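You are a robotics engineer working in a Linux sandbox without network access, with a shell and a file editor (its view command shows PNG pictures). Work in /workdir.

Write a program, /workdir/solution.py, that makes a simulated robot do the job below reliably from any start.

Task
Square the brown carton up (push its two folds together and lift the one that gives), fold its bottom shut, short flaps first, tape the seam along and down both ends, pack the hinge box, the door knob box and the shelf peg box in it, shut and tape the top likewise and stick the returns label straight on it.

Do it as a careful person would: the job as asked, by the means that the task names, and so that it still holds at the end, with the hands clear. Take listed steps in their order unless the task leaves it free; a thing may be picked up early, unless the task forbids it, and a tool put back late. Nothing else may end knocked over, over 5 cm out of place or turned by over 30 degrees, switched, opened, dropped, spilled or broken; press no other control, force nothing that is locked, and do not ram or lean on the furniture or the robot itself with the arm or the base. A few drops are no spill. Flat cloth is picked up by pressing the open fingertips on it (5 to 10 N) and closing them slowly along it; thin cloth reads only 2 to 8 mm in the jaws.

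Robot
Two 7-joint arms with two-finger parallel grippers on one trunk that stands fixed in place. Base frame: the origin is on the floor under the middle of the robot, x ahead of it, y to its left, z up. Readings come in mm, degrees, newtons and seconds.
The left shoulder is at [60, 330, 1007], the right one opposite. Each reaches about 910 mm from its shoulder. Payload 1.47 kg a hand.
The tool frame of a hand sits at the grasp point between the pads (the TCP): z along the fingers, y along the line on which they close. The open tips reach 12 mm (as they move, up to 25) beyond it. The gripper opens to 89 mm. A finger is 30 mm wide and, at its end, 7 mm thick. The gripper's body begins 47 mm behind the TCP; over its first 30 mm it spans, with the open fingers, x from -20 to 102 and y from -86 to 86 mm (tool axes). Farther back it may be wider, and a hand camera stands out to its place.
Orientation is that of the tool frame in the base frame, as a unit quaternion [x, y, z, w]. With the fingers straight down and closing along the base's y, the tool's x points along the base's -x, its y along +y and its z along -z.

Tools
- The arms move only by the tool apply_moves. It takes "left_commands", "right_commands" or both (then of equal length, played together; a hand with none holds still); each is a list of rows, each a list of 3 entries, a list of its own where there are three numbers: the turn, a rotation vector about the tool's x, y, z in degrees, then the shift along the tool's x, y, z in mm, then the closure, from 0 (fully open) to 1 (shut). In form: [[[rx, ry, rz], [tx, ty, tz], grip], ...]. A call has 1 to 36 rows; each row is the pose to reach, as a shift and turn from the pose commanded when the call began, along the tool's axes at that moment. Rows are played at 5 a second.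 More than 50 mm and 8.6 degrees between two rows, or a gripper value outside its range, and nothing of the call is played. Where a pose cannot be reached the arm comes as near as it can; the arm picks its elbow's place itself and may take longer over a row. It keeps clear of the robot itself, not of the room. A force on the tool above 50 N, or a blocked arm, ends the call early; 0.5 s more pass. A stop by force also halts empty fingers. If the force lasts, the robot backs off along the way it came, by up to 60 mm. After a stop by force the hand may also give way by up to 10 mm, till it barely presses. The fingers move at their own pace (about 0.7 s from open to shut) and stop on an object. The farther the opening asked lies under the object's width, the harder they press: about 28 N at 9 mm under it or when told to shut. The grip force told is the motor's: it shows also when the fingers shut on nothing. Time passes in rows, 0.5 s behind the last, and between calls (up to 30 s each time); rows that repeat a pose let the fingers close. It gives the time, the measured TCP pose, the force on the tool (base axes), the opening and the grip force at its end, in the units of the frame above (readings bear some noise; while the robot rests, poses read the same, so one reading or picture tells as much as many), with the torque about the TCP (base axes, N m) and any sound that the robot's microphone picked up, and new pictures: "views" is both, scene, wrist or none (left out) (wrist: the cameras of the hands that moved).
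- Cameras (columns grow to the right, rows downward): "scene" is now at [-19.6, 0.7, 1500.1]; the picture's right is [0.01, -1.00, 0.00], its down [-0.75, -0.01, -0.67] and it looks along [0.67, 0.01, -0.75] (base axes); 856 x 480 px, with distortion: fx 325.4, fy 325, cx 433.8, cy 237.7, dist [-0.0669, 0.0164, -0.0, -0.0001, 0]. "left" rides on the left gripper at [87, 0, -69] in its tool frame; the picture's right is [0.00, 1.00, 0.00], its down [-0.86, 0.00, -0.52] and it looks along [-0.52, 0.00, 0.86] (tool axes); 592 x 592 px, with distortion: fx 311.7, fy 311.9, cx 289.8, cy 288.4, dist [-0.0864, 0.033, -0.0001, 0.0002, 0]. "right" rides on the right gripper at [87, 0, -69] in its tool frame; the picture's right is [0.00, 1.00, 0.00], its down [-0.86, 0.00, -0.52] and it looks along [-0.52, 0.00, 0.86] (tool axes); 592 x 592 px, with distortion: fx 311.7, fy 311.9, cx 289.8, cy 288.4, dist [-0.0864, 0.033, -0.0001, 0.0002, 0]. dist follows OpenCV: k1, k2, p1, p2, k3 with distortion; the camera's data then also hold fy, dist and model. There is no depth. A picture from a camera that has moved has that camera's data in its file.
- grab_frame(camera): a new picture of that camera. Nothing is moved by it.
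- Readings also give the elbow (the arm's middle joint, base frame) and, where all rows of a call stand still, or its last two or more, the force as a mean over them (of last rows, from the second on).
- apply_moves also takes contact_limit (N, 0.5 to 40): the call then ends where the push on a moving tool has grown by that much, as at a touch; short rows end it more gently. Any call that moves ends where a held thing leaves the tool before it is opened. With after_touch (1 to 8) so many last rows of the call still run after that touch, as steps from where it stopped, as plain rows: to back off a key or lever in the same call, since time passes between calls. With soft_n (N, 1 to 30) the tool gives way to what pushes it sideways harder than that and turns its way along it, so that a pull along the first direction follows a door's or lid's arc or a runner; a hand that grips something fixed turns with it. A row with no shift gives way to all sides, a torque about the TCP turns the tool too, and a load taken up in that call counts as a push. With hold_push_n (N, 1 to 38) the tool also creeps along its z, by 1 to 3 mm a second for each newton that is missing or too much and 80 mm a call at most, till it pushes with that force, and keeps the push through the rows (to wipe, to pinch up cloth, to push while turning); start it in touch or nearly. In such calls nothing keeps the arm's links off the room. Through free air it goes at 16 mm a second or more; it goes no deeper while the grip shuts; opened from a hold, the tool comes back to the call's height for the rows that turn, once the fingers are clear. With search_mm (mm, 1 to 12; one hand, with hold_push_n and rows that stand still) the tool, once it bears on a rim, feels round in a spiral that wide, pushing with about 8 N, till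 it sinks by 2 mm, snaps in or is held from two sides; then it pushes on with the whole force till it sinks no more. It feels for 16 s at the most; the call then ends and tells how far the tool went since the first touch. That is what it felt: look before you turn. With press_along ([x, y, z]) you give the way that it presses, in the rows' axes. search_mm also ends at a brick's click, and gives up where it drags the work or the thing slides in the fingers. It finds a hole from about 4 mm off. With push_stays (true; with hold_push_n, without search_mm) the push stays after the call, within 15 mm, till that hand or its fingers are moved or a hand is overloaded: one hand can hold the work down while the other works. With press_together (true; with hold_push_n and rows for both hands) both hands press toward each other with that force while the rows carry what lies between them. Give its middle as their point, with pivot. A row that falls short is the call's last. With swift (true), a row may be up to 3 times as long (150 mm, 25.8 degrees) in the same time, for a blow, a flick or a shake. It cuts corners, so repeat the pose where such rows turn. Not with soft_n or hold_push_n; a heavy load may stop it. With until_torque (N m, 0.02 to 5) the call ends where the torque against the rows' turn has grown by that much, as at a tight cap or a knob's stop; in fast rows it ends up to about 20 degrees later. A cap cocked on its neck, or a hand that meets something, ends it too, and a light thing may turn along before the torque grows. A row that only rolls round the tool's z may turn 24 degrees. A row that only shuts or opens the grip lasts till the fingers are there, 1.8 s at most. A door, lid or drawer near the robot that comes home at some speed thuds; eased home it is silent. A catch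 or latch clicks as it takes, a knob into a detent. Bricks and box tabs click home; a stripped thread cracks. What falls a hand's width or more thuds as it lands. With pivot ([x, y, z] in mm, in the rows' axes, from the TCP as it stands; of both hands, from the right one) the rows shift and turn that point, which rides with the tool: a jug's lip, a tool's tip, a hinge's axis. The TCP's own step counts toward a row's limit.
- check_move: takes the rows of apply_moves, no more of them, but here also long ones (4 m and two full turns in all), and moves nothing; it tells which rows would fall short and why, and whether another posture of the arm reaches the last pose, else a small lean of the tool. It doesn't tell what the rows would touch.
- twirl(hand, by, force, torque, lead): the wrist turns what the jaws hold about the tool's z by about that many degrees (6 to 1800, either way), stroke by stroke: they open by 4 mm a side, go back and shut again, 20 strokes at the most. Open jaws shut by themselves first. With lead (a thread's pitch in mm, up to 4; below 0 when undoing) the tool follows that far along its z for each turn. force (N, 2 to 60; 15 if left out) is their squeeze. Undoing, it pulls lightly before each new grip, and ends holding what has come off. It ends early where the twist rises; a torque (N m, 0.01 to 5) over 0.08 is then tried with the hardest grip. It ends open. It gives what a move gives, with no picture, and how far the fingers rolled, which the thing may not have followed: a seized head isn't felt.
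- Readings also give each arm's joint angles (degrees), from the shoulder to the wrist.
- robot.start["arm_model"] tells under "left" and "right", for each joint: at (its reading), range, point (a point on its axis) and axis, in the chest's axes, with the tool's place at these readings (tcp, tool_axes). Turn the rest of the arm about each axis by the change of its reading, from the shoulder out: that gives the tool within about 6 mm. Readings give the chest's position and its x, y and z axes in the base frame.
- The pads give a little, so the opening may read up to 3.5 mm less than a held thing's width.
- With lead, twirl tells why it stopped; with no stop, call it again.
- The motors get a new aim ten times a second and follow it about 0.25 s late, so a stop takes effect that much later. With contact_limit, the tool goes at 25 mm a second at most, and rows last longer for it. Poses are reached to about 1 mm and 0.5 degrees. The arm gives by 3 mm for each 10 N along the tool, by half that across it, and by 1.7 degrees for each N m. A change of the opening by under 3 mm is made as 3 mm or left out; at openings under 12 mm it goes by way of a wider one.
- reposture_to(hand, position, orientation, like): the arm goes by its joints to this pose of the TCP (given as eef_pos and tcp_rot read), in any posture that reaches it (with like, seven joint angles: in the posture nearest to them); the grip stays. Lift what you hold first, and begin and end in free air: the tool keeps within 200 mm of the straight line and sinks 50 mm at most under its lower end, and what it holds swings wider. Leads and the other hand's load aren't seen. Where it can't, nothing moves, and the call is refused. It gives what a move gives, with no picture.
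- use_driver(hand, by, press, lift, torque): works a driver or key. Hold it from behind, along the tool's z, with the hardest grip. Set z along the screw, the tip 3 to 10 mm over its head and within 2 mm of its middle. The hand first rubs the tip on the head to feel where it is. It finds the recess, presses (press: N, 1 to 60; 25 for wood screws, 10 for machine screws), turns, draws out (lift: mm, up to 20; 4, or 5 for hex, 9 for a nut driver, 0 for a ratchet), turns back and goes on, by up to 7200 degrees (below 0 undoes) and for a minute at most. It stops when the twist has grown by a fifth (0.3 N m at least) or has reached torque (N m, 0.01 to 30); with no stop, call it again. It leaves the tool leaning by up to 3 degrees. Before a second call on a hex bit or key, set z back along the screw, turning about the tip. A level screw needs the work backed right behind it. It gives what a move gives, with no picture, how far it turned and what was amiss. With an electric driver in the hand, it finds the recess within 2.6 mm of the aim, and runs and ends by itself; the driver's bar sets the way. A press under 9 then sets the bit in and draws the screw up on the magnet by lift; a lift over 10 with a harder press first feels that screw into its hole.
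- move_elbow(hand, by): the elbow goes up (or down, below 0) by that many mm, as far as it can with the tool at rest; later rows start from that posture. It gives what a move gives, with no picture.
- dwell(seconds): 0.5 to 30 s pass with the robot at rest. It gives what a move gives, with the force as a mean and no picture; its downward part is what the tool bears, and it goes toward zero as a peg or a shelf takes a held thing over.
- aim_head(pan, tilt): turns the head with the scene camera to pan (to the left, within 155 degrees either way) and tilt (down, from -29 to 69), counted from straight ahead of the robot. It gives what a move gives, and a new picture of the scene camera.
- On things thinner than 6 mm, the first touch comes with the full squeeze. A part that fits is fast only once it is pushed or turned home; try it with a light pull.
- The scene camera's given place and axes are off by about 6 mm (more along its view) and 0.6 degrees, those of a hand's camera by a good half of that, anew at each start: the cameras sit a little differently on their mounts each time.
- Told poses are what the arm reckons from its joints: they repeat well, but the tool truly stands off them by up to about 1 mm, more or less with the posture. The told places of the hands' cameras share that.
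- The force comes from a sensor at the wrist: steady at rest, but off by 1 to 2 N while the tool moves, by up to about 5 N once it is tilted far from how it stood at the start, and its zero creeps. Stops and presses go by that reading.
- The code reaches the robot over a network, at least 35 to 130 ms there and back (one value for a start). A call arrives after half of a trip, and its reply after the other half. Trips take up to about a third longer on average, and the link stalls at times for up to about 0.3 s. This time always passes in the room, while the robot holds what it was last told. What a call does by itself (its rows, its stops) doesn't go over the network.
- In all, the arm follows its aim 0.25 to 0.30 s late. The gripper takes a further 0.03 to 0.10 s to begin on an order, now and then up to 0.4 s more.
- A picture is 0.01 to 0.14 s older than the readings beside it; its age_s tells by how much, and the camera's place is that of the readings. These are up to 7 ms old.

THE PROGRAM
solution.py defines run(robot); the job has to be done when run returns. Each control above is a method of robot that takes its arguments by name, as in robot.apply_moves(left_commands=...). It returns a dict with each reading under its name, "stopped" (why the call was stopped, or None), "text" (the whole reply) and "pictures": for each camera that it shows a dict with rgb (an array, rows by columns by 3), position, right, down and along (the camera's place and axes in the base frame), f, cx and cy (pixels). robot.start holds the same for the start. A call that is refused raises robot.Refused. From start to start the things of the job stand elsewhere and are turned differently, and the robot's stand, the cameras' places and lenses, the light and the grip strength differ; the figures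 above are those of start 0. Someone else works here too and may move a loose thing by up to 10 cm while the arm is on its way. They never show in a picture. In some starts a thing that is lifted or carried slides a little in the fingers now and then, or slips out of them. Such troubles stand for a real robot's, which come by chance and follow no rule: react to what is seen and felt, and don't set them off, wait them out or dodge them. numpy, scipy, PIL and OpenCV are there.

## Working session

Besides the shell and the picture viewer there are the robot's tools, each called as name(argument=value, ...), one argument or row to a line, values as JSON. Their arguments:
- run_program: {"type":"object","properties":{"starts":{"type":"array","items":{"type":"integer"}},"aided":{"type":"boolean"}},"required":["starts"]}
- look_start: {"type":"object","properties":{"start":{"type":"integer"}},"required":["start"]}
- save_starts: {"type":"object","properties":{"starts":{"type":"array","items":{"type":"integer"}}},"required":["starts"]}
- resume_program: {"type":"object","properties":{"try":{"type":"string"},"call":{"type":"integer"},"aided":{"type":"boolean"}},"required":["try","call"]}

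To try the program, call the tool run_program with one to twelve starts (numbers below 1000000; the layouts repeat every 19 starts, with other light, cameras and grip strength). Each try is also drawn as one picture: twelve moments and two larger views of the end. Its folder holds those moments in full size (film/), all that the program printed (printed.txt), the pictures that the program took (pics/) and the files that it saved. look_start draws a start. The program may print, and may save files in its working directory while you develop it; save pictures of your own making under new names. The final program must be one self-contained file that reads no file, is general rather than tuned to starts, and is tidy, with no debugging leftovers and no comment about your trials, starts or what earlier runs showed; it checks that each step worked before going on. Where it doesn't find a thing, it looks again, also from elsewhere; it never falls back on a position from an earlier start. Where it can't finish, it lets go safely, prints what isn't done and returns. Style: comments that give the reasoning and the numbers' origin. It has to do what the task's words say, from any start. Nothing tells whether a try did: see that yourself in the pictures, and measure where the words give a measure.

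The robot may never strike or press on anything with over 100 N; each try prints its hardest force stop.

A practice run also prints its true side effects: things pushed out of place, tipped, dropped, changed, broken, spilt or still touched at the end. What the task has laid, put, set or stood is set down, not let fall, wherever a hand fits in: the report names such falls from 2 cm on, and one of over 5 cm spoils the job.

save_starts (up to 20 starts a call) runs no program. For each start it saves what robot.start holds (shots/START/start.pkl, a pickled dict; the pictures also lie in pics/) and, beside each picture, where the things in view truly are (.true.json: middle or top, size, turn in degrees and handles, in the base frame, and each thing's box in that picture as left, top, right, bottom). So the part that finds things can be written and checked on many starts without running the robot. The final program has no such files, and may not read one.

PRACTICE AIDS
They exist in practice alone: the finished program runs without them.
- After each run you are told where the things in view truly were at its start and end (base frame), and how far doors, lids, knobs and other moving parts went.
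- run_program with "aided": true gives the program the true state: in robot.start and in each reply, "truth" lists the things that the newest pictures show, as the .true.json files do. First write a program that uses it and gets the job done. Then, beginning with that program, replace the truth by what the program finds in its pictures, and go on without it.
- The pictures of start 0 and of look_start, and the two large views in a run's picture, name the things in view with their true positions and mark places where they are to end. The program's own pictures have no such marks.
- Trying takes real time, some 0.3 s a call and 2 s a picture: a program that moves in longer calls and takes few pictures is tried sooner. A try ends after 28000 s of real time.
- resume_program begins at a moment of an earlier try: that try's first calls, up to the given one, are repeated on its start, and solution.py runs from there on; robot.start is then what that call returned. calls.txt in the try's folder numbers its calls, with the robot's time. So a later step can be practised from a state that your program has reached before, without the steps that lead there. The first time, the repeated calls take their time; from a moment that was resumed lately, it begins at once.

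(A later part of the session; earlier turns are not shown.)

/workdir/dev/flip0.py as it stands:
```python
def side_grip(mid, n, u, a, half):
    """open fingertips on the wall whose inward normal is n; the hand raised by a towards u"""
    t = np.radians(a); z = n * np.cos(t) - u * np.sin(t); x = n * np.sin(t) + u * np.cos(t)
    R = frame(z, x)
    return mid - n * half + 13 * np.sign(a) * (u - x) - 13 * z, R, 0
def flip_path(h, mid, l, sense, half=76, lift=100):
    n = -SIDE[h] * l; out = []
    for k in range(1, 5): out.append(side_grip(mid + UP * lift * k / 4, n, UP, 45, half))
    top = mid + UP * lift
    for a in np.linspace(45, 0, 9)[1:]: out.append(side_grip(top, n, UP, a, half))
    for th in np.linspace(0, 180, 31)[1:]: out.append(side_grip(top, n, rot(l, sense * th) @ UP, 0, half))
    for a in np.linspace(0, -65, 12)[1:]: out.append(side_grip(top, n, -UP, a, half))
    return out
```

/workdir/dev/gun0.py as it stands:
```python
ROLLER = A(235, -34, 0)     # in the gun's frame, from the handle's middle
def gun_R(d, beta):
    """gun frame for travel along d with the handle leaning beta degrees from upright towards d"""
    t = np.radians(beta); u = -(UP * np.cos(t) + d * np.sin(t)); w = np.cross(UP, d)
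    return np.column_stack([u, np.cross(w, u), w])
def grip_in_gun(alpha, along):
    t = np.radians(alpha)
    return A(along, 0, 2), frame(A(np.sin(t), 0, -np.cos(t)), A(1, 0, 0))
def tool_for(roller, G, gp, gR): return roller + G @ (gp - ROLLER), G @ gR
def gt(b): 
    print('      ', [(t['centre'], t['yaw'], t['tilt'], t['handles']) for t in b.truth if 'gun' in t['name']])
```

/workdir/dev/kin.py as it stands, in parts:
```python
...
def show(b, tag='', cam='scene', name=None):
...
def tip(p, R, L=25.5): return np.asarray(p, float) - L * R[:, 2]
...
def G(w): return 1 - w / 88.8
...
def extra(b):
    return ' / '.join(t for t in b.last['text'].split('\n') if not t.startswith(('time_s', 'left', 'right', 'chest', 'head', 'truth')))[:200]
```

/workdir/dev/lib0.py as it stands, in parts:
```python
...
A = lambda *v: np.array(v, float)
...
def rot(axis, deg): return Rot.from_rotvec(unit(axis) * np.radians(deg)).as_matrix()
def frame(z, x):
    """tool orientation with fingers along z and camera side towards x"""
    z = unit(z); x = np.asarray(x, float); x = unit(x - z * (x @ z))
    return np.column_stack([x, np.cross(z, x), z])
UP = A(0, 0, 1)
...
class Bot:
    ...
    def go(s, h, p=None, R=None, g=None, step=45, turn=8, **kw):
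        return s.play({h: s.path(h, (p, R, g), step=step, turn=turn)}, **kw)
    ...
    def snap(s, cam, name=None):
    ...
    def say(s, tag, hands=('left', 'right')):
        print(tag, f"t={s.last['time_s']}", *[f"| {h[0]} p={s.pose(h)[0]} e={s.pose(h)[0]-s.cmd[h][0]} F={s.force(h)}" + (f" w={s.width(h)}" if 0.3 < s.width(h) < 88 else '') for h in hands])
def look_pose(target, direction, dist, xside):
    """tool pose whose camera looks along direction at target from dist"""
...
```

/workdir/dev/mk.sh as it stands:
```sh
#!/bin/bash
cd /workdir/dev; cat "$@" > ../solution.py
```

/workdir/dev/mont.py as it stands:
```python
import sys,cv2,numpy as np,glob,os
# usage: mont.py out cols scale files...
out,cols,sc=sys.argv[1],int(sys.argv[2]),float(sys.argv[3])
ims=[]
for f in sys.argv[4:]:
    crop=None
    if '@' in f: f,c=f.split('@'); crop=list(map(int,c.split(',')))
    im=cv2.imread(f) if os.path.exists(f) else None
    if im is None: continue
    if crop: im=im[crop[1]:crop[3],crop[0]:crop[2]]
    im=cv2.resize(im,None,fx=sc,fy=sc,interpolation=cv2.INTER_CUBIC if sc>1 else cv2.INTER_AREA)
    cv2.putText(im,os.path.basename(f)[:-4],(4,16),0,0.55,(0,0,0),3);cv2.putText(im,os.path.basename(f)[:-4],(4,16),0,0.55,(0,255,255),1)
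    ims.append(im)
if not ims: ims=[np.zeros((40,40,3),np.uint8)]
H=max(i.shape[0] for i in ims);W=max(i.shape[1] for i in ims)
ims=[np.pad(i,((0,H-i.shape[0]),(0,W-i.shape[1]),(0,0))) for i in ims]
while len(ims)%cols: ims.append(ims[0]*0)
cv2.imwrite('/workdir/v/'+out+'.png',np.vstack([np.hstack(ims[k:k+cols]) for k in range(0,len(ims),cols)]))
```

resume_program(
  try="041_start0",
  call=268,
  aided=true,
)

```text
start 0: the program ran to its end; ended at 397 s after 9 calls; force stops 0; side effects: returns hinges is still touched; picture: runs/042_start0/film.png
truly, at the start (base frame, mm): brown carton middle [629.0, -155.0, 722.0], turned -90.0 degrees; hinge box middle [530.0, 106.0, 738.0], turned -142.0 degrees; brown carton inside top [584.0, -155.0, 798.0], turned -90.0 degrees; door knob box middle [532.0, 223.0, 739.0], turned 119.0 degrees; shelf peg box middle [667.0, 103.0, 735.0], turned 161.0 degrees; returns label middle [791.0, 58.0, 795.0], turned -121.0 degrees; brown carton back bottom flap middle [539.0, -305.0, 731.0], turned to 0.0 degrees (shut 90.0, open 0.0); brown carton front bottom flap middle [540.0, -155.0, 722.0], turned to 0.0 degrees (shut 90.0, open 0.0); brown carton left bottom flap middle [544.0, -120.0, 728.0], turned to 0.0 degrees (shut 90.0, open 0.0); brown carton back wall middle [628.0, -305.0, 731.0], turned to 178.0 degrees (shut 90.0, open 0.0); brown carton left wall middle [629.0, -120.0, 728.0], turned to 2.0 degrees (shut 90.0, open 0.0)
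truly, at the end (base frame, mm): brown carton middle [594.0, -223.0, 772.0], turned -180.0 degrees; hinge box middle [558.0, -127.0, 943.0], turned -94.0 degrees; brown carton inside top [594.0, -146.0, 728.0], turned -180.0 degrees; door knob box middle [532.0, 223.0, 739.0], turned 119.0 degrees; shelf peg box middle [667.0, 103.0, 735.0], turned 161.0 degrees; returns label middle [791.0, 58.0, 795.0], turned -121.0 degrees; brown carton right top flap middle [479.0, -146.0, 857.0], turned to 0.5 degrees (shut 90.0, open 0.0); brown carton back top flap middle [587.0, -40.0, 848.0], turned to -48.6 degrees (shut 90.0, open 0.0); brown carton front top flap middle [594.0, -252.0, 848.0], turned to -49.3 degrees (shut 90.0, open 0.0); brown carton left top flap middle [703.0, -145.0, 857.0], turned to -1.3 degrees (shut 90.0, open 0.0); brown carton back wall middle [587.0, -69.0, 772.0], turned to 92.6 degrees (shut 90.0, open 0.0); brown carton right wall middle [479.0, -146.0, 772.0], turned to 87.4 degrees (shut 90.0, open 0.0); brown carton left wall middle [703.0, -145.0, 772.0], turned to 87.4 degrees (shut 90.0, open 0.0); brown carton right bottom flap middle [517.0, -144.0, 728.0], turned to 93.0 degrees (shut 90.0, open 0.0); brown carton back bottom flap middle [587.0, -107.0, 722.0], turned to 90.4 degrees (shut 90.0, open 0.0); brown carton front bottom flap middle [594.0, -184.0, 722.0], turned to 90.4 degrees (shut 90.0, open 0.0)
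truly, parts that move: brown carton back bottom flap turns from 90 (shut) to 0 (open) degrees: 0 at the start, 0 to 90.4 on the way, 90.4 at the end; brown carton front bottom flap turns from 90 (shut) to 0 (open) degrees: 0 at the start, 0 to 90.4 on the way, 90.4 at the end; brown carton left bottom flap turns from 90 (shut) to 0 (open) degrees: 0 at the start, 0 to 93.8 on the way, 93.3 at the end; brown carton back wall turns from 90 (shut) to 0 (open) degrees: 178 at the start, 92.6 to 178 on the way, 92.6 at the end; brown carton left wall turns from 90 (shut) to 0 (open) degrees: 2 at the start, 2 to 87.4 on the way, 87.4 at the end; brown carton front top flap turns from 90 (shut) to 0 (open) degrees: 0.9 at the start, -98.2 to 0.9 on the way, -49.3 at the end; brown carton back top flap turns from 90 (shut) to 0 (open) degrees: 0.3 at the start, -96.6 to 0.3 on the way, -48.6 at the end; brown carton left top flap turns from 90 (shut) to 0 (open) degrees: -1.3 at the start, -1.3 to -1.3 on the way, -1.3 at the end
```

```bash
cd /workdir/dev; ./L 320; tail -1 $(ls -dt ../runs/* | head -1)/calls.txt | cut -c1-150; cd $(ls -dt ../runs/* | head -1); python3 ../../dev/mont.py a 4 0.75 $(ls 0*_left.png) $(ls 0*_scene.png | tail -2 | sed 's/$/@200,0,792,480/')
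```

```text
runs/042_start0
     [1] C [594, -223, 772] y-180 t90; th=87.4; b:L93 F90 B90; t:L-1 R0 F-49 B-49
at t=390.7 | l p=[532.4 107.9 763.8] e=[ 0.5  0.4 -0.6] F=[-0.3  0.2  0.2] w=75.6
grip t=391.9 | l p=[532.3 107.9 764.1] e=[ 0.4  0.4 -0.3] F=[-1.4  0.4  1. ] w=51.3
14.8
up t=394.7 | l p=[531.8 107.6 969.4] e=[-0.1  0.1 -0.6] F=[-0.3 -0.3 -2.2] w=51.3
SHORT left [-2.6 19.9 -0.8] 4.026433218211328 [ 35.1  61.8  16.2  22.3  -4.3  99.5 -50.9] time_s: 397.4
left_eef_pos: [562.3, -123.7, 969.2]
left_tcp_rot: [-0.682, 0.726, 0.018, -0.089]
left_ft_force: [-0.5, -0.1, -2.0]
left_moment: [0.02, -0.07, 0.0]
left_width: 51.3
left_grasp_force: 14.4
left_joint angles: [35.1, 61.8, 16.2, 22.3, -4.3, 99.5, -50.9]
left_elbow: [282.0, 156.0, 1100.9]

277 397.4 s apply_moves
```

View /workdir/v/a.png

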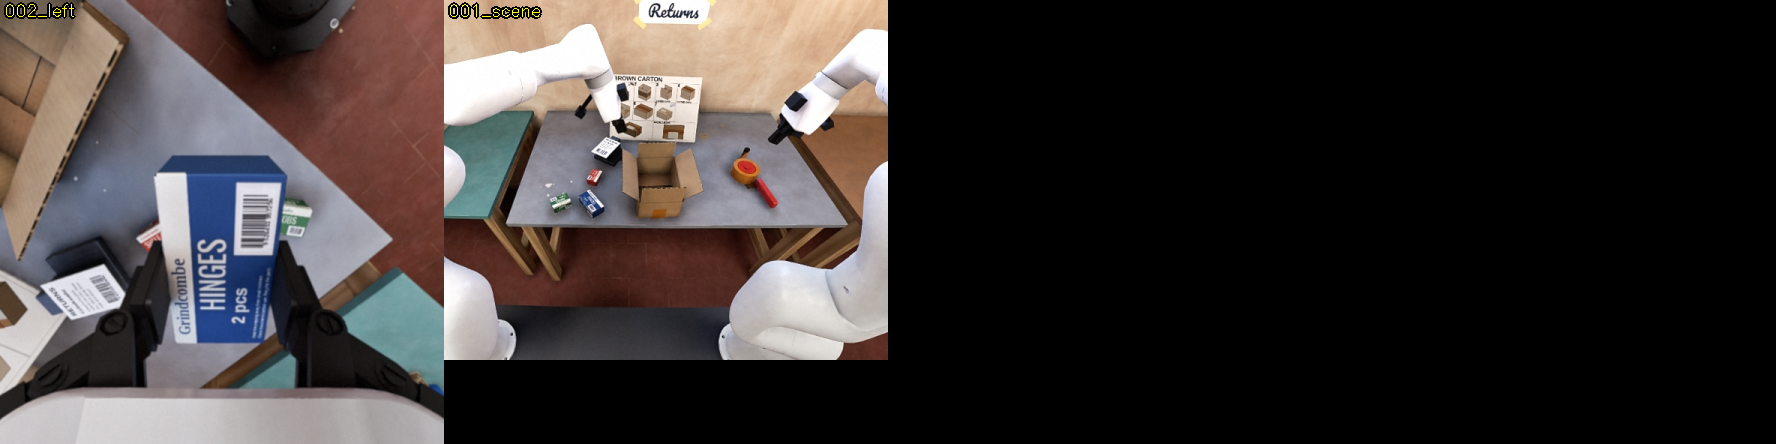

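```bash
cd /workdir/dev; cat > e24.py <<'EOF'
def run(robot):
    b = Bot(robot); X, Y = A(1, 0, 0), A(0, 1, 0)
    c = A(591, -146, 0); show(b)
    T = {t['name']: t for t in b.truth}; T['hinge box'] = dict(size=(100, 52, 36), yaw=-142, centre=(530, 106))
    for name, s, floor, tilt in (('hinge box', -33, 729, -9), ('door knob box', 33, 729, 9), ('shelf peg box', 0, 765, 0)):
        t = T[name]; L, W, H = t['size']; u = rot(UP, t['yaw']) @ X
        if u[1] > 0: u = -u
        R = frame(-UP * np.cos(.1) + u * np.sin(.1), u)
        top = A(*t['centre'][:2], 720 + H); p = tip(top - UP * 16, R, 24.5)
        if name != 'hinge box':
            b.repost('left', A(*p[:2], 1000), R); b.go('left', p + UP * 60, g=G(W + 24)); b.go('left', p, step=15); b.say('at', ['left'])
            b.go('left', g=G(W - 6)); b.say('grip', ['left']); print(b.last['left_grasp_force'])
            b.go('left', p + UP * 40, step=15); b.go('left', A(*p[:2], 940)); b.say('up', ['left'])
        b.grip['left'] = G(W - 6)
        R2 = rot(Y, -tilt) @ frame(-UP * np.cos(.1) - Y * np.sin(.1), -Y)
        Q = R2 @ R.T
        p2 = c + X * s + Y * 6 + UP * floor + Q @ (p - A(*top[:2], 720))
        R1 = frame(-UP * np.cos(.25) - Y * np.sin(.25), -Y)
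        b.go('left', A(*c[:2], 940) + 12 * Y, R1); b.go('left', A(*p2[:2], 850), R2, step=20); b.go('left', p2 + UP * 22, step=20); b.say('in', ['left']); print(b.q('left'))
        b.go('left', p2 - UP * 10, step=3, contact_limit=2.5); b.say('touch', ['left']); print(b.cmd['left'][0] - p2); show(b)
        b.go('left', g=G(W + 7)); b.go('left', b.cmd['left'][0] - 30 * R2[:, 2], step=10); b.go('left', A(*c[:2], 940) + 12 * Y, R1); b.snap('left'); print(extra(b))
        print([(t['name'], t['centre'], t['yaw'], t['tilt']) for t in b.truth if 'box' in t['name'] or t['name'] == 'brown carton'])
        b.go('left', A(500, 100, 1000))
    show(b)
EOF
./mk.sh lib0.py kin.py gun0.py flip0.py e24.py
```

```text
(no output)
```

resume_program(
  try="042_start0",
  call=275,
  aided=true,
)

```text
start 0: the program ran to its end; ended at 420 s after 16 calls; force stops 0; side effects: none; picture: runs/043_start0/film.png
truly, at the start (base frame, mm): brown carton middle [629.0, -155.0, 722.0], turned -90.0 degrees; hinge box middle [530.0, 106.0, 738.0], turned -142.0 degrees; brown carton inside top [584.0, -155.0, 798.0], turned -90.0 degrees; door knob box middle [532.0, 223.0, 739.0], turned 119.0 degrees; shelf peg box middle [667.0, 103.0, 735.0], turned 161.0 degrees; returns label middle [791.0, 58.0, 795.0], turned -121.0 degrees; brown carton back bottom flap middle [539.0, -305.0, 731.0], turned to 0.0 degrees (shut 90.0, open 0.0); brown carton front bottom flap middle [540.0, -155.0, 722.0], turned to 0.0 degrees (shut 90.0, open 0.0); brown carton left bottom flap middle [544.0, -120.0, 728.0], turned to 0.0 degrees (shut 90.0, open 0.0); brown carton back wall middle [628.0, -305.0, 731.0], turned to 178.0 degrees (shut 90.0, open 0.0); brown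 carton left wall middle [629.0, -120.0, 728.0], turned to 2.0 degrees (shut 90.0, open 0.0)
truly, at the end (base frame, mm): brown carton middle [594.0, -223.0, 772.0], turned -180.0 degrees; hinge box middle [562.0, -141.0, 745.0], turned -90.0 degrees; brown carton inside top [594.0, -146.0, 728.0], turned -180.0 degrees; door knob box middle [518.0, 264.0, 739.0], turned 117.0 degrees; shelf peg box middle [667.0, 103.0, 735.0], turned 161.0 degrees; returns label middle [791.0, 58.0, 795.0], turned -121.0 degrees; brown carton back top flap middle [587.0, -40.0, 848.0], turned to -48.6 degrees (shut 90.0, open 0.0); brown carton back wall middle [587.0, -69.0, 772.0], turned to 92.6 degrees (shut 90.0, open 0.0); brown carton front top flap middle [594.0, -252.0, 848.0], turned to -49.3 degrees (shut 90.0, open 0.0); label feeder middle [813.0, 45.0, 757.0], turned -121.0 degrees; brown carton back bottom flap middle [587.0, -107.0, 722.0], turned to 90.4 degrees (shut 90.0, open 0.0); brown carton right wall middle [479.0, -146.0, 772.0], turned to 87.4 degrees (shut 90.0, open 0.0); brown carton right bottom flap middle [517.0, -145.0, 726.0], turned to 90.1 degrees (shut 90.0, open 0.0); brown carton right top flap middle [479.0, -146.0, 857.0], turned to 0.5 degrees (shut 90.0, open 0.0); red tape gun middle [663.0, -555.0, 749.0], turned 10.0 degrees; brown carton left bottom flap middle [664.0, -147.0, 728.0], turned to 93.3 degrees (shut 90.0, open 0.0)
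truly, parts that move: brown carton back bottom flap turns from 90 (shut) to 0 (open) degrees: 0 at the start, 0 to 90.4 on the way, 90.4 at the end; brown carton front bottom flap turns from 90 (shut) to 0 (open) degrees: 0 at the start, 0 to 90.4 on the way, 90.4 at the end; brown carton left bottom flap turns from 90 (shut) to 0 (open) degrees: 0 at the start, 0 to 93.3 on the way, 93.3 at the end; brown carton back wall turns from 90 (shut) to 0 (open) degrees: 178 at the start, 92.6 to 178 on the way, 92.6 at the end; brown carton left wall turns from 90 (shut) to 0 (open) degrees: 2 at the start, 2 to 87.4 on the way, 87.4 at the end; brown carton back top flap turns from 90 (shut) to 0 (open) degrees: -48.6 at the start, -48.6 to -48.6 on the way, -48.6 at the end; brown carton left top flap turns from 90 (shut) to 0 (open) degrees: -1.3 at the start, -1.3 to -1.3 on the way, -1.3 at the end; brown carton right top flap turns from 90 (shut) to 0 (open) degrees: 0.5 at the start, 0.5 to 0.5 on the way, 0.5 at the end
```

```bash
cd /workdir/dev; ./L 320; tail -1 $(ls -dt ../runs/* | head -1)/calls.txt | cut -c1-150; cd $(ls -dt ../runs/* | head -1); python3 ../../dev/mont.py a 4 0.75 $(ls 0*_left.png) $(ls 0*_scene.png | tail -1 | sed 's/$/@200,0,792,480/')
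```

```text
runs/043_start0
     [1] C [594, -223, 772] y-180 t90; th=87.4; b:R93 B90; t:L-1 R0 F-49 B-49
in t=400.2 | l p=[ 565.2 -136.9  794.5] e=[ 0.3  0.7 -0.3] F=[-0.2  0.  -2.1] w=51.3
[ 31.9  61.   15.7  53.4  -4.1  69.8 -47.9]
STOP stopped in row 10 (left hand): the force on the tool changed by as much as was asked; the 
touch t=402.9 | l p=[ 565.9 -137.2  771.4] e=[0. 0. 0.] F=[-0.2  0.5 -0.2] w=51.3
[ 1.   0.4 -1.4]
     [2] C [594, -223, 772] y-180 t90; th=87.4; b:L93 R91 F90 B90; t:R0 F-49 B-49

[('brown carton', [594.0, -223.0, 772.0], -180.0, 90), ('hinge box', [562.0, -141.0, 745.0], -90.0, 6), ('door knob box', [532.0, 223.0, 739.0], 119.0, 0), ('shelf peg box', [667.0, 103.0, 735.0], 161.0, 0)]
at t=412.8 | l p=[536.3 227.8 773.7] e=[5.5 2.7 7.3] F=[ 2.1  4.1 10.7] w=71.1
grip t=418.5 | l p=[533.7 225.3 770.1] e=[2.9 0.2 3.7] F=[0.7 0.9 6.8] w=42.0
2.9
STOP stopped in row 3 (left hand): the held thing left the tool; the commanded pose is now the 
291 419.5 s apply_moves
```

View /workdir/v/a.png

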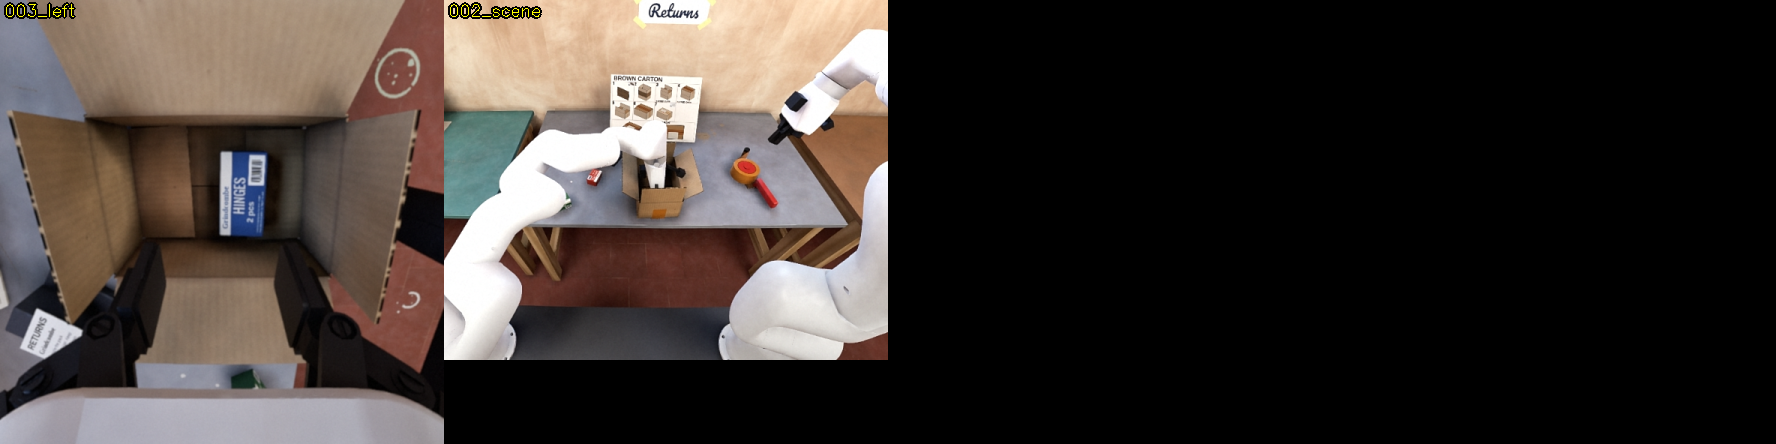

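```bash
cd /workdir/dev; sed -n 283,291p ../runs/043_start0/calls.txt | cut -c1-100 | tr '\n' ';'; cat > e25.py <<'EOF'
def run(robot):
    b = Bot(robot); X, Y = A(1, 0, 0), A(0, 1, 0)
    c = A(591, -146, 0); show(b)
    def find(name, cam='left'):
        b.snap(cam); return [t for t in b.truth if t['name'] == name][0]
    for name, s, floor, tilt in (('door knob box', 33, 729, 9), ('shelf peg box', 0, 765, 0)):
        t = find(name, 'scene')
        for z in (1000, 900, 830):
            L, W, H = t['size']; u = rot(UP, t['yaw']) @ X
            if u[1] > 0: u = -u
            R = frame(-UP * np.cos(.1) + u * np.sin(.1), u)
            top = A(*t['centre'][:2], 720 + H); p = tip(top - UP * 16, R, 24.5)
            if z == 1000: b.repost('left', A(*p[:2], z), R)
            else: b.go('left', A(*p[:2], z), R, G(W + 24))
            t = find(name); print(z, t['centre'], t['yaw'])
        b.go('left', p, step=15); b.say('at', ['left'])
        b.go('left', g=G(W - 6)); b.say('grip', ['left']); print(b.last['left_grasp_force'])
        b.go('left', p + UP * 40, step=15); b.go('left', A(*p[:2], 940)); b.say('up', ['left'])
        R2 = rot(Y, -tilt) @ frame(-UP * np.cos(.1) - Y * np.sin(.1), -Y)
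        Q = R2 @ R.T
        p2 = c + X * s + Y * 6 + UP * floor + Q @ (p - A(*top[:2], 720))
        R1 = frame(-UP * np.cos(.25) - Y * np.sin(.25), -Y)
        b.go('left', A(*c[:2], 940) + 12 * Y, R1); b.go('left', A(*p2[:2], 850), R2, step=20); b.go('left', p2 + UP * 22, step=20); b.say('in', ['left']); print(b.q('left'))
        b.go('left', p2 - UP * 10, step=3, contact_limit=1.5); b.say('touch', ['left']); print(b.cmd['left'][0] - p2)
        b.go('left', g=G(W + 7)); b.go('left', b.cmd['left'][0] - 30 * R2[:, 2], step=10); b.go('left', A(*c[:2], 940) + 12 * Y, R1); b.snap('left', name[:4]); print(extra(b))
        print([(t['name'], t['centre'], t['yaw'], t['tilt']) for t in b.truth if 'box' in t['name'] or t['name'] == 'brown carton'])
        b.go('left', A(420, 300, 1080))
    show(b)
    t = find('returns label', 'scene'); print(t)
    for k, (d, dist) in enumerate(((A(.5, -.3, -1), 200), (A(1, -.6, -.35), 230), (A(.1, -1, -.35), 230))):
        p, R = look_pose(A(*t['centre']) - UP * 10, d, dist, UP if k else X)
        b.repost('left', p + UP * 130, R); b.go('left', p + UP * 20); b.snap('left', f'lab{k}'); b.go('left', p + UP * 130)
EOF
./mk.sh lib0.py kin.py gun0.py flip0.py e25.py
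```

```text
283 405.3 s apply_moves;284 406.7 s apply_moves;285 406.8 s grab_frame;286 408.7 s apply_moves;287 410.0 s reposture_to;288 411.4 s apply_moves;289 412.8 s apply_moves;290 418.5 s apply_moves;291 419.5 s apply_moves;
```

resume_program(
  try="043_start0",
  call=286,
  aided=true,
)

```text
start 0: the program ran to its end; ended at 417 s after 11 calls; force stops 0; side effects: none; picture: runs/044_start0/film.png
truly, at the start (base frame, mm): brown carton middle [629.0, -155.0, 722.0], turned -90.0 degrees; hinge box middle [530.0, 106.0, 738.0], turned -142.0 degrees; brown carton inside top [584.0, -155.0, 798.0], turned -90.0 degrees; door knob box middle [532.0, 223.0, 739.0], turned 119.0 degrees; shelf peg box middle [667.0, 103.0, 735.0], turned 161.0 degrees; returns label middle [791.0, 58.0, 795.0], turned -121.0 degrees; brown carton back bottom flap middle [539.0, -305.0, 731.0], turned to 0.0 degrees (shut 90.0, open 0.0); brown carton front bottom flap middle [540.0, -155.0, 722.0], turned to 0.0 degrees (shut 90.0, open 0.0); brown carton left bottom flap middle [544.0, -120.0, 728.0], turned to 0.0 degrees (shut 90.0, open 0.0); brown carton back wall middle [628.0, -305.0, 731.0], turned to 178.0 degrees (shut 90.0, open 0.0); brown carton left wall middle [629.0, -120.0, 728.0], turned to 2.0 degrees (shut 90.0, open 0.0)
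truly, at the end (base frame, mm): brown carton middle [594.0, -223.0, 772.0], turned -180.0 degrees; hinge box middle [562.0, -141.0, 745.0], turned -90.0 degrees; door knob box middle [518.0, 266.0, 739.0], turned 118.0 degrees; shelf peg box middle [667.0, 103.0, 735.0], turned 161.0 degrees; returns label middle [791.0, 58.0, 795.0], turned -121.0 degrees; brown carton back top flap middle [587.0, -40.0, 848.0], turned to -48.6 degrees (shut 90.0, open 0.0); brown carton back wall middle [587.0, -69.0, 772.0], turned to 92.6 degrees (shut 90.0, open 0.0); brown carton front top flap middle [594.0, -252.0, 848.0], turned to -49.3 degrees (shut 90.0, open 0.0); label feeder middle [813.0, 45.0, 757.0], turned -121.0 degrees; brown carton back bottom flap middle [587.0, -107.0, 722.0], turned to 90.4 degrees (shut 90.0, open 0.0); brown carton right wall middle [479.0, -146.0, 772.0], turned to 87.4 degrees (shut 90.0, open 0.0); brown carton right bottom flap middle [517.0, -145.0, 726.0], turned to 90.1 degrees (shut 90.0, open 0.0); brown carton right top flap middle [479.0, -146.0, 857.0], turned to 0.5 degrees (shut 90.0, open 0.0); red tape gun middle [663.0, -555.0, 749.0], turned 10.0 degrees; brown carton left bottom flap middle [664.0, -147.0, 728.0], turned to 93.3 degrees (shut 90.0, open 0.0); brown carton left wall middle [703.0, -145.0, 772.0], turned to 87.4 degrees (shut 90.0, open 0.0)
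truly, parts that move: brown carton back bottom flap turns from 90 (shut) to 0 (open) degrees: 0 at the start, 0 to 90.4 on the way, 90.4 at the end; brown carton front bottom flap turns from 90 (shut) to 0 (open) degrees: 0 at the start, 0 to 90.4 on the way, 90.4 at the end; brown carton left bottom flap turns from 90 (shut) to 0 (open) degrees: 0 at the start, 0 to 93.3 on the way, 93.3 at the end; brown carton back wall turns from 90 (shut) to 0 (open) degrees: 178 at the start, 92.6 to 178 on the way, 92.6 at the end; brown carton left wall turns from 90 (shut) to 0 (open) degrees: 2 at the start, 2 to 87.4 on the way, 87.4 at the end; brown carton back top flap turns from 90 (shut) to 0 (open) degrees: -48.6 at the start, -48.6 to -48.6 on the way, -48.6 at the end; brown carton right top flap turns from 90 (shut) to 0 (open) degrees: 0.5 at the start, 0.5 to 0.5 on the way, 0.5 at the end; brown carton front top flap turns from 90 (shut) to 0 (open) degrees: -49.3 at the start, -49.3 to -49.3 on the way, -49.3 at the end
```

```bash
cd /workdir/dev; ./L 320; tail -1 $(ls -dt ../runs/* | head -1)/calls.txt | cut -c1-150; cd $(ls -dt ../runs/* | head -1); python3 ../../dev/mont.py a 3 0.9 door.png shel.png lab0.png lab1.png lab2.png
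```

```text
runs/044_start0
     [1] C [594, -223, 772] y-180 t90; th=87.4; b:L93 R90 B90; t:L-1 R0 F-49 B-49; gun [663, -555, 749] y10 t0
1000 [532.0, 223.0, 739.0] 119.0
900 [532.0, 223.0, 739.0] 119.0
830 [532.0, 223.0, 739.0] 119.0
at t=414.6 | l p=[536.7 227.8 773.5] e=[5.9 2.7 7.1] F=[ 2.5  3.9 10.2] w=71.1
grip t=416.4 | l p=[534.2 226.2 770.1] e=[3.4 1.1 3.7] F=[1.  2.5 5.7] w=42.3
3.5
STOP stopped in row 3 (left hand): the held thing left the tool; the commanded pose is now the 
297 417.4 s apply_moves
```

View /workdir/v/a.png

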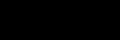

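```bash
cd /workdir/runs/044_start0; ls; python3 ../../dev/mont.py a 3 0.9 $(ls 0*_left.png); python3 -c "
import pickle
for t in pickle.load(open('005_left.pkl','rb'))[1]:
    if 'box' in t['name']: print(t)"
```

```text
001_scene.pkl
001_scene.png
002_scene.pkl
002_scene.png
003_left.pkl
003_left.png
004_left.pkl
004_left.png
005_left.pkl
005_left.png
calls.txt
film
film.png
log.txt
pics
printed.txt
solution.py
{'name': 'door knob box', 'centre': [532.0, 223.0, 739.0], 'size': [70.0, 45.0, 38.0], 'yaw': 119.0, 'tilt': 0, 'foot_top_z': [720.0, 758.0]}
{'name': 'shelf peg box', 'centre': [667.0, 103.0, 735.0], 'size': [65.0, 42.0, 30.0], 'yaw': 161.0, 'tilt': 0, 'foot_top_z': [720.0, 750.0]}
```

View /workdir/v/a.png

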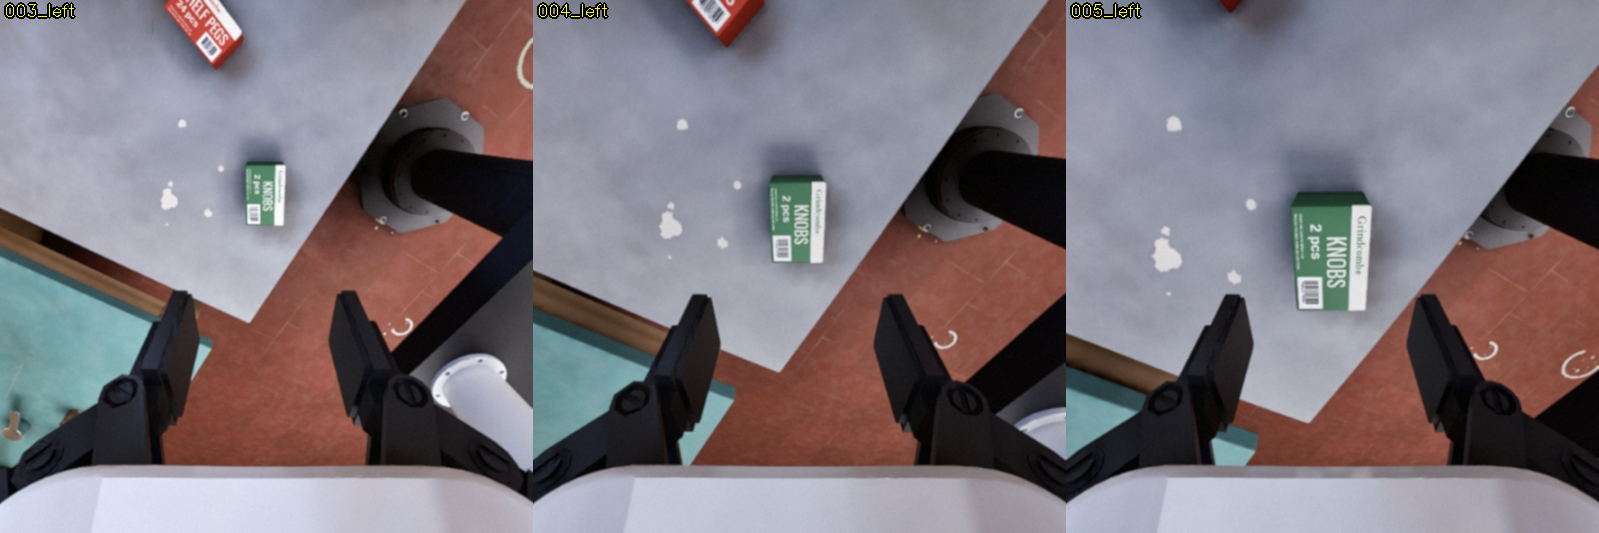

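```bash
cd /workdir/dev; sed -n 287,297p ../runs/044_start0/calls.txt | cut -c1-100 | tr '\n' ';'; cat > e26.py <<'EOF'
def run(robot):
    b = Bot(robot); b.grip['left'] = G(69)
    for k in range(7):
        b.go('left', b.cmd['left'][0] - UP * 9); b.say('', ['left']); b.snap('left')
        print([(t['centre'], t['yaw'], t['tilt']) for t in b.truth if 'knob' in t['name']], extra(b))
EOF
./mk.sh lib0.py kin.py gun0.py flip0.py e26.py
```

```text
287 408.8 s grab_frame;288 408.9 s grab_frame;289 410.3 s reposture_to;290 410.4 s grab_frame;291 411.6 s apply_moves;292 411.8 s grab_frame;293 412.8 s apply_moves;294 412.9 s grab_frame;295 414.6 s apply_moves;296 416.4 s apply_moves;297 417.4 s apply_moves;
```

resume_program(
  try="044_start0",
  call=293,
  aided=true,
)

```text
start 0: the program ran to its end; ended at 420 s after 14 calls; force stops 0; side effects: returns knobs is still touched; picture: runs/045_start0/film.png
truly, at the start (base frame, mm): brown carton middle [629.0, -155.0, 722.0], turned -90.0 degrees; hinge box middle [530.0, 106.0, 738.0], turned -142.0 degrees; brown carton inside top [584.0, -155.0, 798.0], turned -90.0 degrees; door knob box middle [532.0, 223.0, 739.0], turned 119.0 degrees; shelf peg box middle [667.0, 103.0, 735.0], turned 161.0 degrees; returns label middle [791.0, 58.0, 795.0], turned -121.0 degrees; brown carton back bottom flap middle [539.0, -305.0, 731.0], turned to 0.0 degrees (shut 90.0, open 0.0); brown carton front bottom flap middle [540.0, -155.0, 722.0], turned to 0.0 degrees (shut 90.0, open 0.0); brown carton left bottom flap middle [544.0, -120.0, 728.0], turned to 0.0 degrees (shut 90.0, open 0.0); brown carton back wall middle [628.0, -305.0, 731.0], turned to 178.0 degrees (shut 90.0, open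 0.0); brown carton left wall middle [629.0, -120.0, 728.0], turned to 2.0 degrees (shut 90.0, open 0.0)
truly, at the end (base frame, mm): brown carton middle [594.0, -223.0, 772.0], turned -180.0 degrees; hinge box middle [562.0, -141.0, 745.0], turned -90.0 degrees; door knob box middle [545.0, 281.0, 739.0], turned 120.0 degrees; shelf peg box middle [667.0, 103.0, 735.0], turned 161.0 degrees; returns label middle [791.0, 58.0, 795.0], turned -121.0 degrees; brown carton back top flap middle [587.0, -40.0, 848.0], turned to -48.6 degrees (shut 90.0, open 0.0); brown carton back wall middle [587.0, -69.0, 772.0], turned to 92.6 degrees (shut 90.0, open 0.0); brown carton front top flap middle [594.0, -252.0, 848.0], turned to -49.3 degrees (shut 90.0, open 0.0); label feeder middle [813.0, 45.0, 757.0], turned -121.0 degrees; brown carton back bottom flap middle [587.0, -107.0, 722.0], turned to 90.4 degrees (shut 90.0, open 0.0); brown carton right bottom flap middle [517.0, -145.0, 726.0], turned to 90.1 degrees (shut 90.0, open 0.0); brown carton right top flap middle [479.0, -146.0, 857.0], turned to 0.5 degrees (shut 90.0, open 0.0); brown carton right wall middle [479.0, -146.0, 772.0], turned to 87.4 degrees (shut 90.0, open 0.0); red tape gun middle [663.0, -555.0, 749.0], turned 10.0 degrees; brown carton left bottom flap middle [664.0, -147.0, 728.0], turned to 93.3 degrees (shut 90.0, open 0.0); brown carton left wall middle [703.0, -145.0, 772.0], turned to 87.4 degrees (shut 90.0, open 0.0)
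truly, parts that move: brown carton back bottom flap turns from 90 (shut) to 0 (open) degrees: 0 at the start, 0 to 90.4 on the way, 90.4 at the end; brown carton front bottom flap turns from 90 (shut) to 0 (open) degrees: 0 at the start, 0 to 0 on the way, 0 at the end; brown carton left bottom flap turns from 90 (shut) to 0 (open) degrees: 0 at the start, 0 to 93.3 on the way, 93.3 at the end; brown carton back wall turns from 90 (shut) to 0 (open) degrees: 178 at the start, 92.6 to 178 on the way, 92.6 at the end; brown carton left wall turns from 90 (shut) to 0 (open) degrees: 2 at the start, 2 to 87.4 on the way, 87.4 at the end; brown carton back top flap turns from 90 (shut) to 0 (open) degrees: -48.6 at the start, -48.6 to -48.6 on the way, -48.6 at the end; brown carton right top flap turns from 90 (shut) to 0 (open) degrees: 0.5 at the start, 0.5 to 0.5 on the way, 0.5 at the end; brown carton front top flap turns from 90 (shut) to 0 (open) degrees: -49.3 at the start, -49.3 to -49.3 on the way, -49.3 at the end
```

```bash
cd /workdir/dev; ./L 320; ./M 4 0.8 100,150,500,520 "0*_left.png"
```

```text
runs/045_start0
 t=413.6 | l p=[531.  225.2 821.3] e=[0.  0.1 0.8] F=[ 0.1  0.5 -0.1] w=69.3
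[([541.0, 261.0, 739.0], 120.0, 0)] 
 t=414.6 | l p=[530.8 225.5 811.4] e=[-0.2  0.4 -0.1] F=[-0.1  0.2 -0.5] w=69.3
[([545.0, 281.0, 739.0], 120.0, 0)] 
 t=415.6 | l p=[530.9 225.3 802.9] e=[-0.1  0.2  0.4] F=[-0.4  0.2  0.1] w=69.3
[([545.0, 281.0, 739.0], 120.0, 0)] 
 t=416.6 | l p=[530.7 225.  794. ] e=[-0.3 -0.1  0.5] F=[-0.5  0.2 -0.5] w=69.3
[([545.0, 281.0, 739.0], 120.0, 0)] 
 t=417.6 | l p=[530.4 225.  784.7] e=[-0.6 -0.1  0.2] F=[-0.5  0.4 -0.5] w=69.3
[([545.0, 281.0, 739.0], 120.0, 0)] 
 t=418.6 | l p=[531.3 225.4 777.6] e=[0.3 0.3 2.1] F=[-0.8  0.9  2.4] w=69.3
[([545.0, 281.0, 739.0], 120.0, 0)] 
 t=419.5 | l p=[536.  227.6 774. ] e=[5.  2.5 7.5] F=[1.8 2.8 9.1] w=71.1
[([545.0, 281.0, 739.0], 120.0, 0)] 
```

View /workdir/v/a.png

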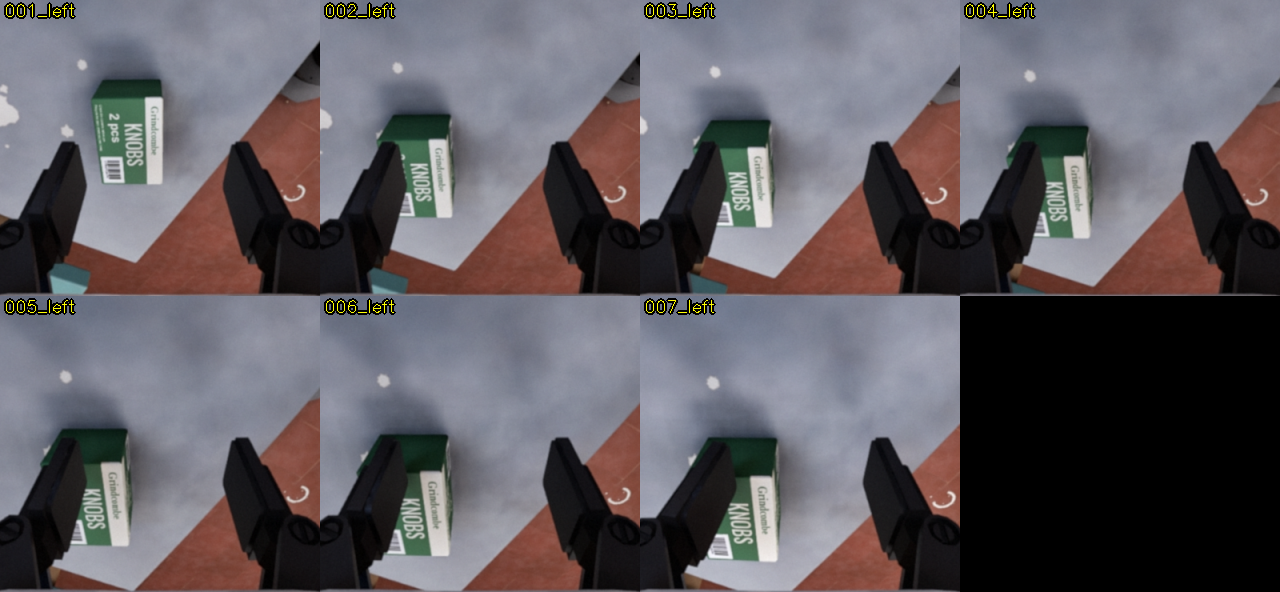

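```bash
cd /workdir/dev; python3 - <<'EOF'
s=open('e25.py').read()
s=s.replace("c = A(591, -146, 0); show(b)","c = A(591, -146, 0); b.go('left', b.cmd['left'][0] + UP * 60)")
s=s.replace("t = find(name, 'scene')\n        for z in (1000, 900, 830):","t = find(name, 'scene' if 'peg' in name else 'left')\n        for z in (1000, 900, 830)['knob' in name:]:")
open('e25.py','w').write(s)
EOF
./mk.sh lib0.py kin.py gun0.py flip0.py e25.py
```

```text
(no output)
```

resume_program(
  try="045_start0",
  call=300,
  aided=true,
)

```text
start 0: the program ran to its end; ended at 482 s after 47 calls; force stops 0; side effects: none; picture: runs/046_start0/film.png
truly, at the start (base frame, mm): brown carton middle [629.0, -155.0, 722.0], turned -90.0 degrees; hinge box middle [530.0, 106.0, 738.0], turned -142.0 degrees; brown carton inside top [584.0, -155.0, 798.0], turned -90.0 degrees; door knob box middle [532.0, 223.0, 739.0], turned 119.0 degrees; shelf peg box middle [667.0, 103.0, 735.0], turned 161.0 degrees; returns label middle [791.0, 58.0, 795.0], turned -121.0 degrees; brown carton back bottom flap middle [539.0, -305.0, 731.0], turned to 0.0 degrees (shut 90.0, open 0.0); brown carton front bottom flap middle [540.0, -155.0, 722.0], turned to 0.0 degrees (shut 90.0, open 0.0); brown carton left bottom flap middle [544.0, -120.0, 728.0], turned to 0.0 degrees (shut 90.0, open 0.0); brown carton back wall middle [628.0, -305.0, 731.0], turned to 178.0 degrees (shut 90.0, open 0.0); brown carton left wall middle [629.0, -120.0, 728.0], turned to 2.0 degrees (shut 90.0, open 0.0)
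truly, at the end (base frame, mm): brown carton middle [594.0, -223.0, 772.0], turned -180.0 degrees; hinge box middle [561.0, -141.0, 745.0], turned -89.0 degrees; door knob box middle [622.0, -140.0, 746.0], turned 90.0 degrees; shelf peg box middle [590.0, -139.0, 778.0], turned 90.0 degrees; returns label middle [791.0, 58.0, 795.0], turned -121.0 degrees; label feeder middle [813.0, 45.0, 757.0], turned -121.0 degrees; brown carton back top flap middle [587.0, -40.0, 848.0], turned to -48.6 degrees (shut 90.0, open 0.0); brown carton back wall middle [587.0, -69.0, 772.0], turned to 92.6 degrees (shut 90.0, open 0.0); brown carton back bottom flap middle [587.0, -107.0, 722.0], turned to 90.3 degrees (shut 90.0, open 0.0); brown carton left top flap middle [703.0, -145.0, 857.0], turned to -1.3 degrees (shut 90.0, open 0.0); brown carton left wall middle [702.0, -145.0, 772.0], turned to 87.4 degrees (shut 90.0, open 0.0); brown carton left bottom flap middle [664.0, -147.0, 726.0], turned to 90.0 degrees (shut 90.0, open 0.0); brown carton front top flap middle [594.0, -252.0, 848.0], turned to -49.3 degrees (shut 90.0, open 0.0); brown carton right bottom flap middle [517.0, -145.0, 726.0], turned to 90.0 degrees (shut 90.0, open 0.0); brown carton right top flap middle [479.0, -146.0, 857.0], turned to 0.5 degrees (shut 90.0, open 0.0); brown carton right wall middle [479.0, -146.0, 772.0], turned to 87.4 degrees (shut 90.0, open 0.0)
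truly, parts that move: brown carton back bottom flap turns from 90 (shut) to 0 (open) degrees: 0 at the start, 0 to 90.4 on the way, 90.3 at the end; brown carton front bottom flap turns from 90 (shut) to 0 (open) degrees: 0 at the start, 0 to 90.4 on the way, 90.3 at the end; brown carton left bottom flap turns from 90 (shut) to 0 (open) degrees: 0 at the start, 0 to 93.3 on the way, 90 at the end; brown carton back wall turns from 90 (shut) to 0 (open) degrees: 178 at the start, 92.6 to 178 on the way, 92.6 at the end; brown carton left wall turns from 90 (shut) to 0 (open) degrees: 2 at the start, 2 to 87.4 on the way, 87.4 at the end; brown carton back top flap turns from 90 (shut) to 0 (open) degrees: -48.6 at the start, -48.6 to -48.6 on the way, -48.6 at the end; brown carton front top flap turns from 90 (shut) to 0 (open) degrees: -49.3 at the start, -49.3 to -49.3 on the way, -49.3 at the end; brown carton right top flap turns from 90 (shut) to 0 (open) degrees: 0.5 at the start, 0.5 to 0.5 on the way, 0.5 at the end
```

```bash
cd /workdir/dev; ./L 320; tail -1 $(ls -dt ../runs/* | head -1)/calls.txt | cut -c1-150; cd $(ls -dt ../runs/* | head -1); python3 ../../dev/mont.py a 3 0.9 door.png shel.png lab0.png lab1.png lab2.png
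```

```text
runs/046_start0
900 [545.0, 281.0, 739.0] 120.0
830 [545.0, 281.0, 739.0] 120.0
at t=421.9 | l p=[543.8 283.1 766.7] e=[ 0.  -0.   0.3] F=[-0.3  0.6  0.5] w=69.3
grip t=423.2 | l p=[543.7 283.2 766.5] e=[-0.1  0.1  0.1] F=[-0.1  0.4  0.4] w=44.4
14.1
up t=425.6 | l p=[543.9 283.2 939.8] e=[ 0.1  0.1 -0.2] F=[-0.7  0.3 -1.9] w=44.4
in t=431.3 | l p=[ 618.2 -136.8  796.5] e=[ 1.5  0.8 -0.3] F=[-0.1  0.4 -1.3] w=44.4
[ 30.3  57.6  17.   62.6 -19.3  52.  -41.4]
STOP stopped in row 8 (left hand): the force on the tool changed by as much as was asked; the c
touch t=433.5 | l p=[ 618.6 -136.8  780.8] e=[0. 0. 0.] F=[ 0.2  0.1 -0.3] w=44.4
[1.9 0.8 6. ]

[('brown carton', [594.0, -223.0, 772.0], -180.0, 90), ('hinge box', [561.0, -141.0, 745.0], -89.0, 7), ('door knob box', [622.0, -140.0, 746.0], 90.0, 8), ('shelf peg box', [667.0, 103.0, 735.0], 161.0, 0)]
1000 [667.0, 103.0, 735.0] 161.0
900 [667.0, 103.0, 735.0] 161.0
830 [667.0, 103.0, 735.0] 161.0
at t=449.8 | l p=[664.7 104.2 758.6] e=[0.  0.4 0.2] F=[-0.9 -0.1 -0.2] w=66.0
grip t=451.1 | l p=[664.4 103.9 758.1] e=[-0.3  0.1 -0.3] F=[-0.9  0.2 -0.1] w=41.7
13.6
up t=453.7 | l p=[664.  104.2 939.1] e=[-0.7  0.4 -0.9] F=[ 0.   0.7 -1.5] w=41.7
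in t=459.2 | l p=[ 590.9 -137.3  825.3] e=[-0.1  0.3 -0.1] F=[-0.7  0.3 -0.6] w=41.7
[ 24.5  58.6  29.8  58.1 -23.1  64.8 -40.2]
STOP stopped in row 10 (left hand): the force on the tool changed by as much as was asked; the 
touch t=461.7 | l p=[ 590.1 -137.   801.8] e=[0. 0. 0.] F=[-1.1  0.1 -0.2] w=41.7
[-0.9  0.6 -1.6]

[('brown carton', [594.0, -223.0, 772.0], -180.0, 90), ('hinge box', [561.0, -141.0, 745.0], -89.0, 7), ('door knob box', [622.0, -140.0, 746.0], 90.0, 8), ('shelf peg box', [590.0, -139.0, 778.0], 90.0, 3)]
     [10] C [594, -223, 772] y-180 t90; th=87.4; b:; t:L-1 R0 F-49 B-49; gun [663, -555, 749] y10 t0
{'name': 'returns label', 'centre': [791.0, 58.0, 795.0], 'size': [76.0, 114.0, 0.0], 'yaw': -121.0, 'tilt': 0, 'foot_top_z': [794.0, 796.0]}
STOP stopped in row 3 (left hand): the arm was blocked; the commanded pose is now the measured 
347 481.8 s apply_moves
```

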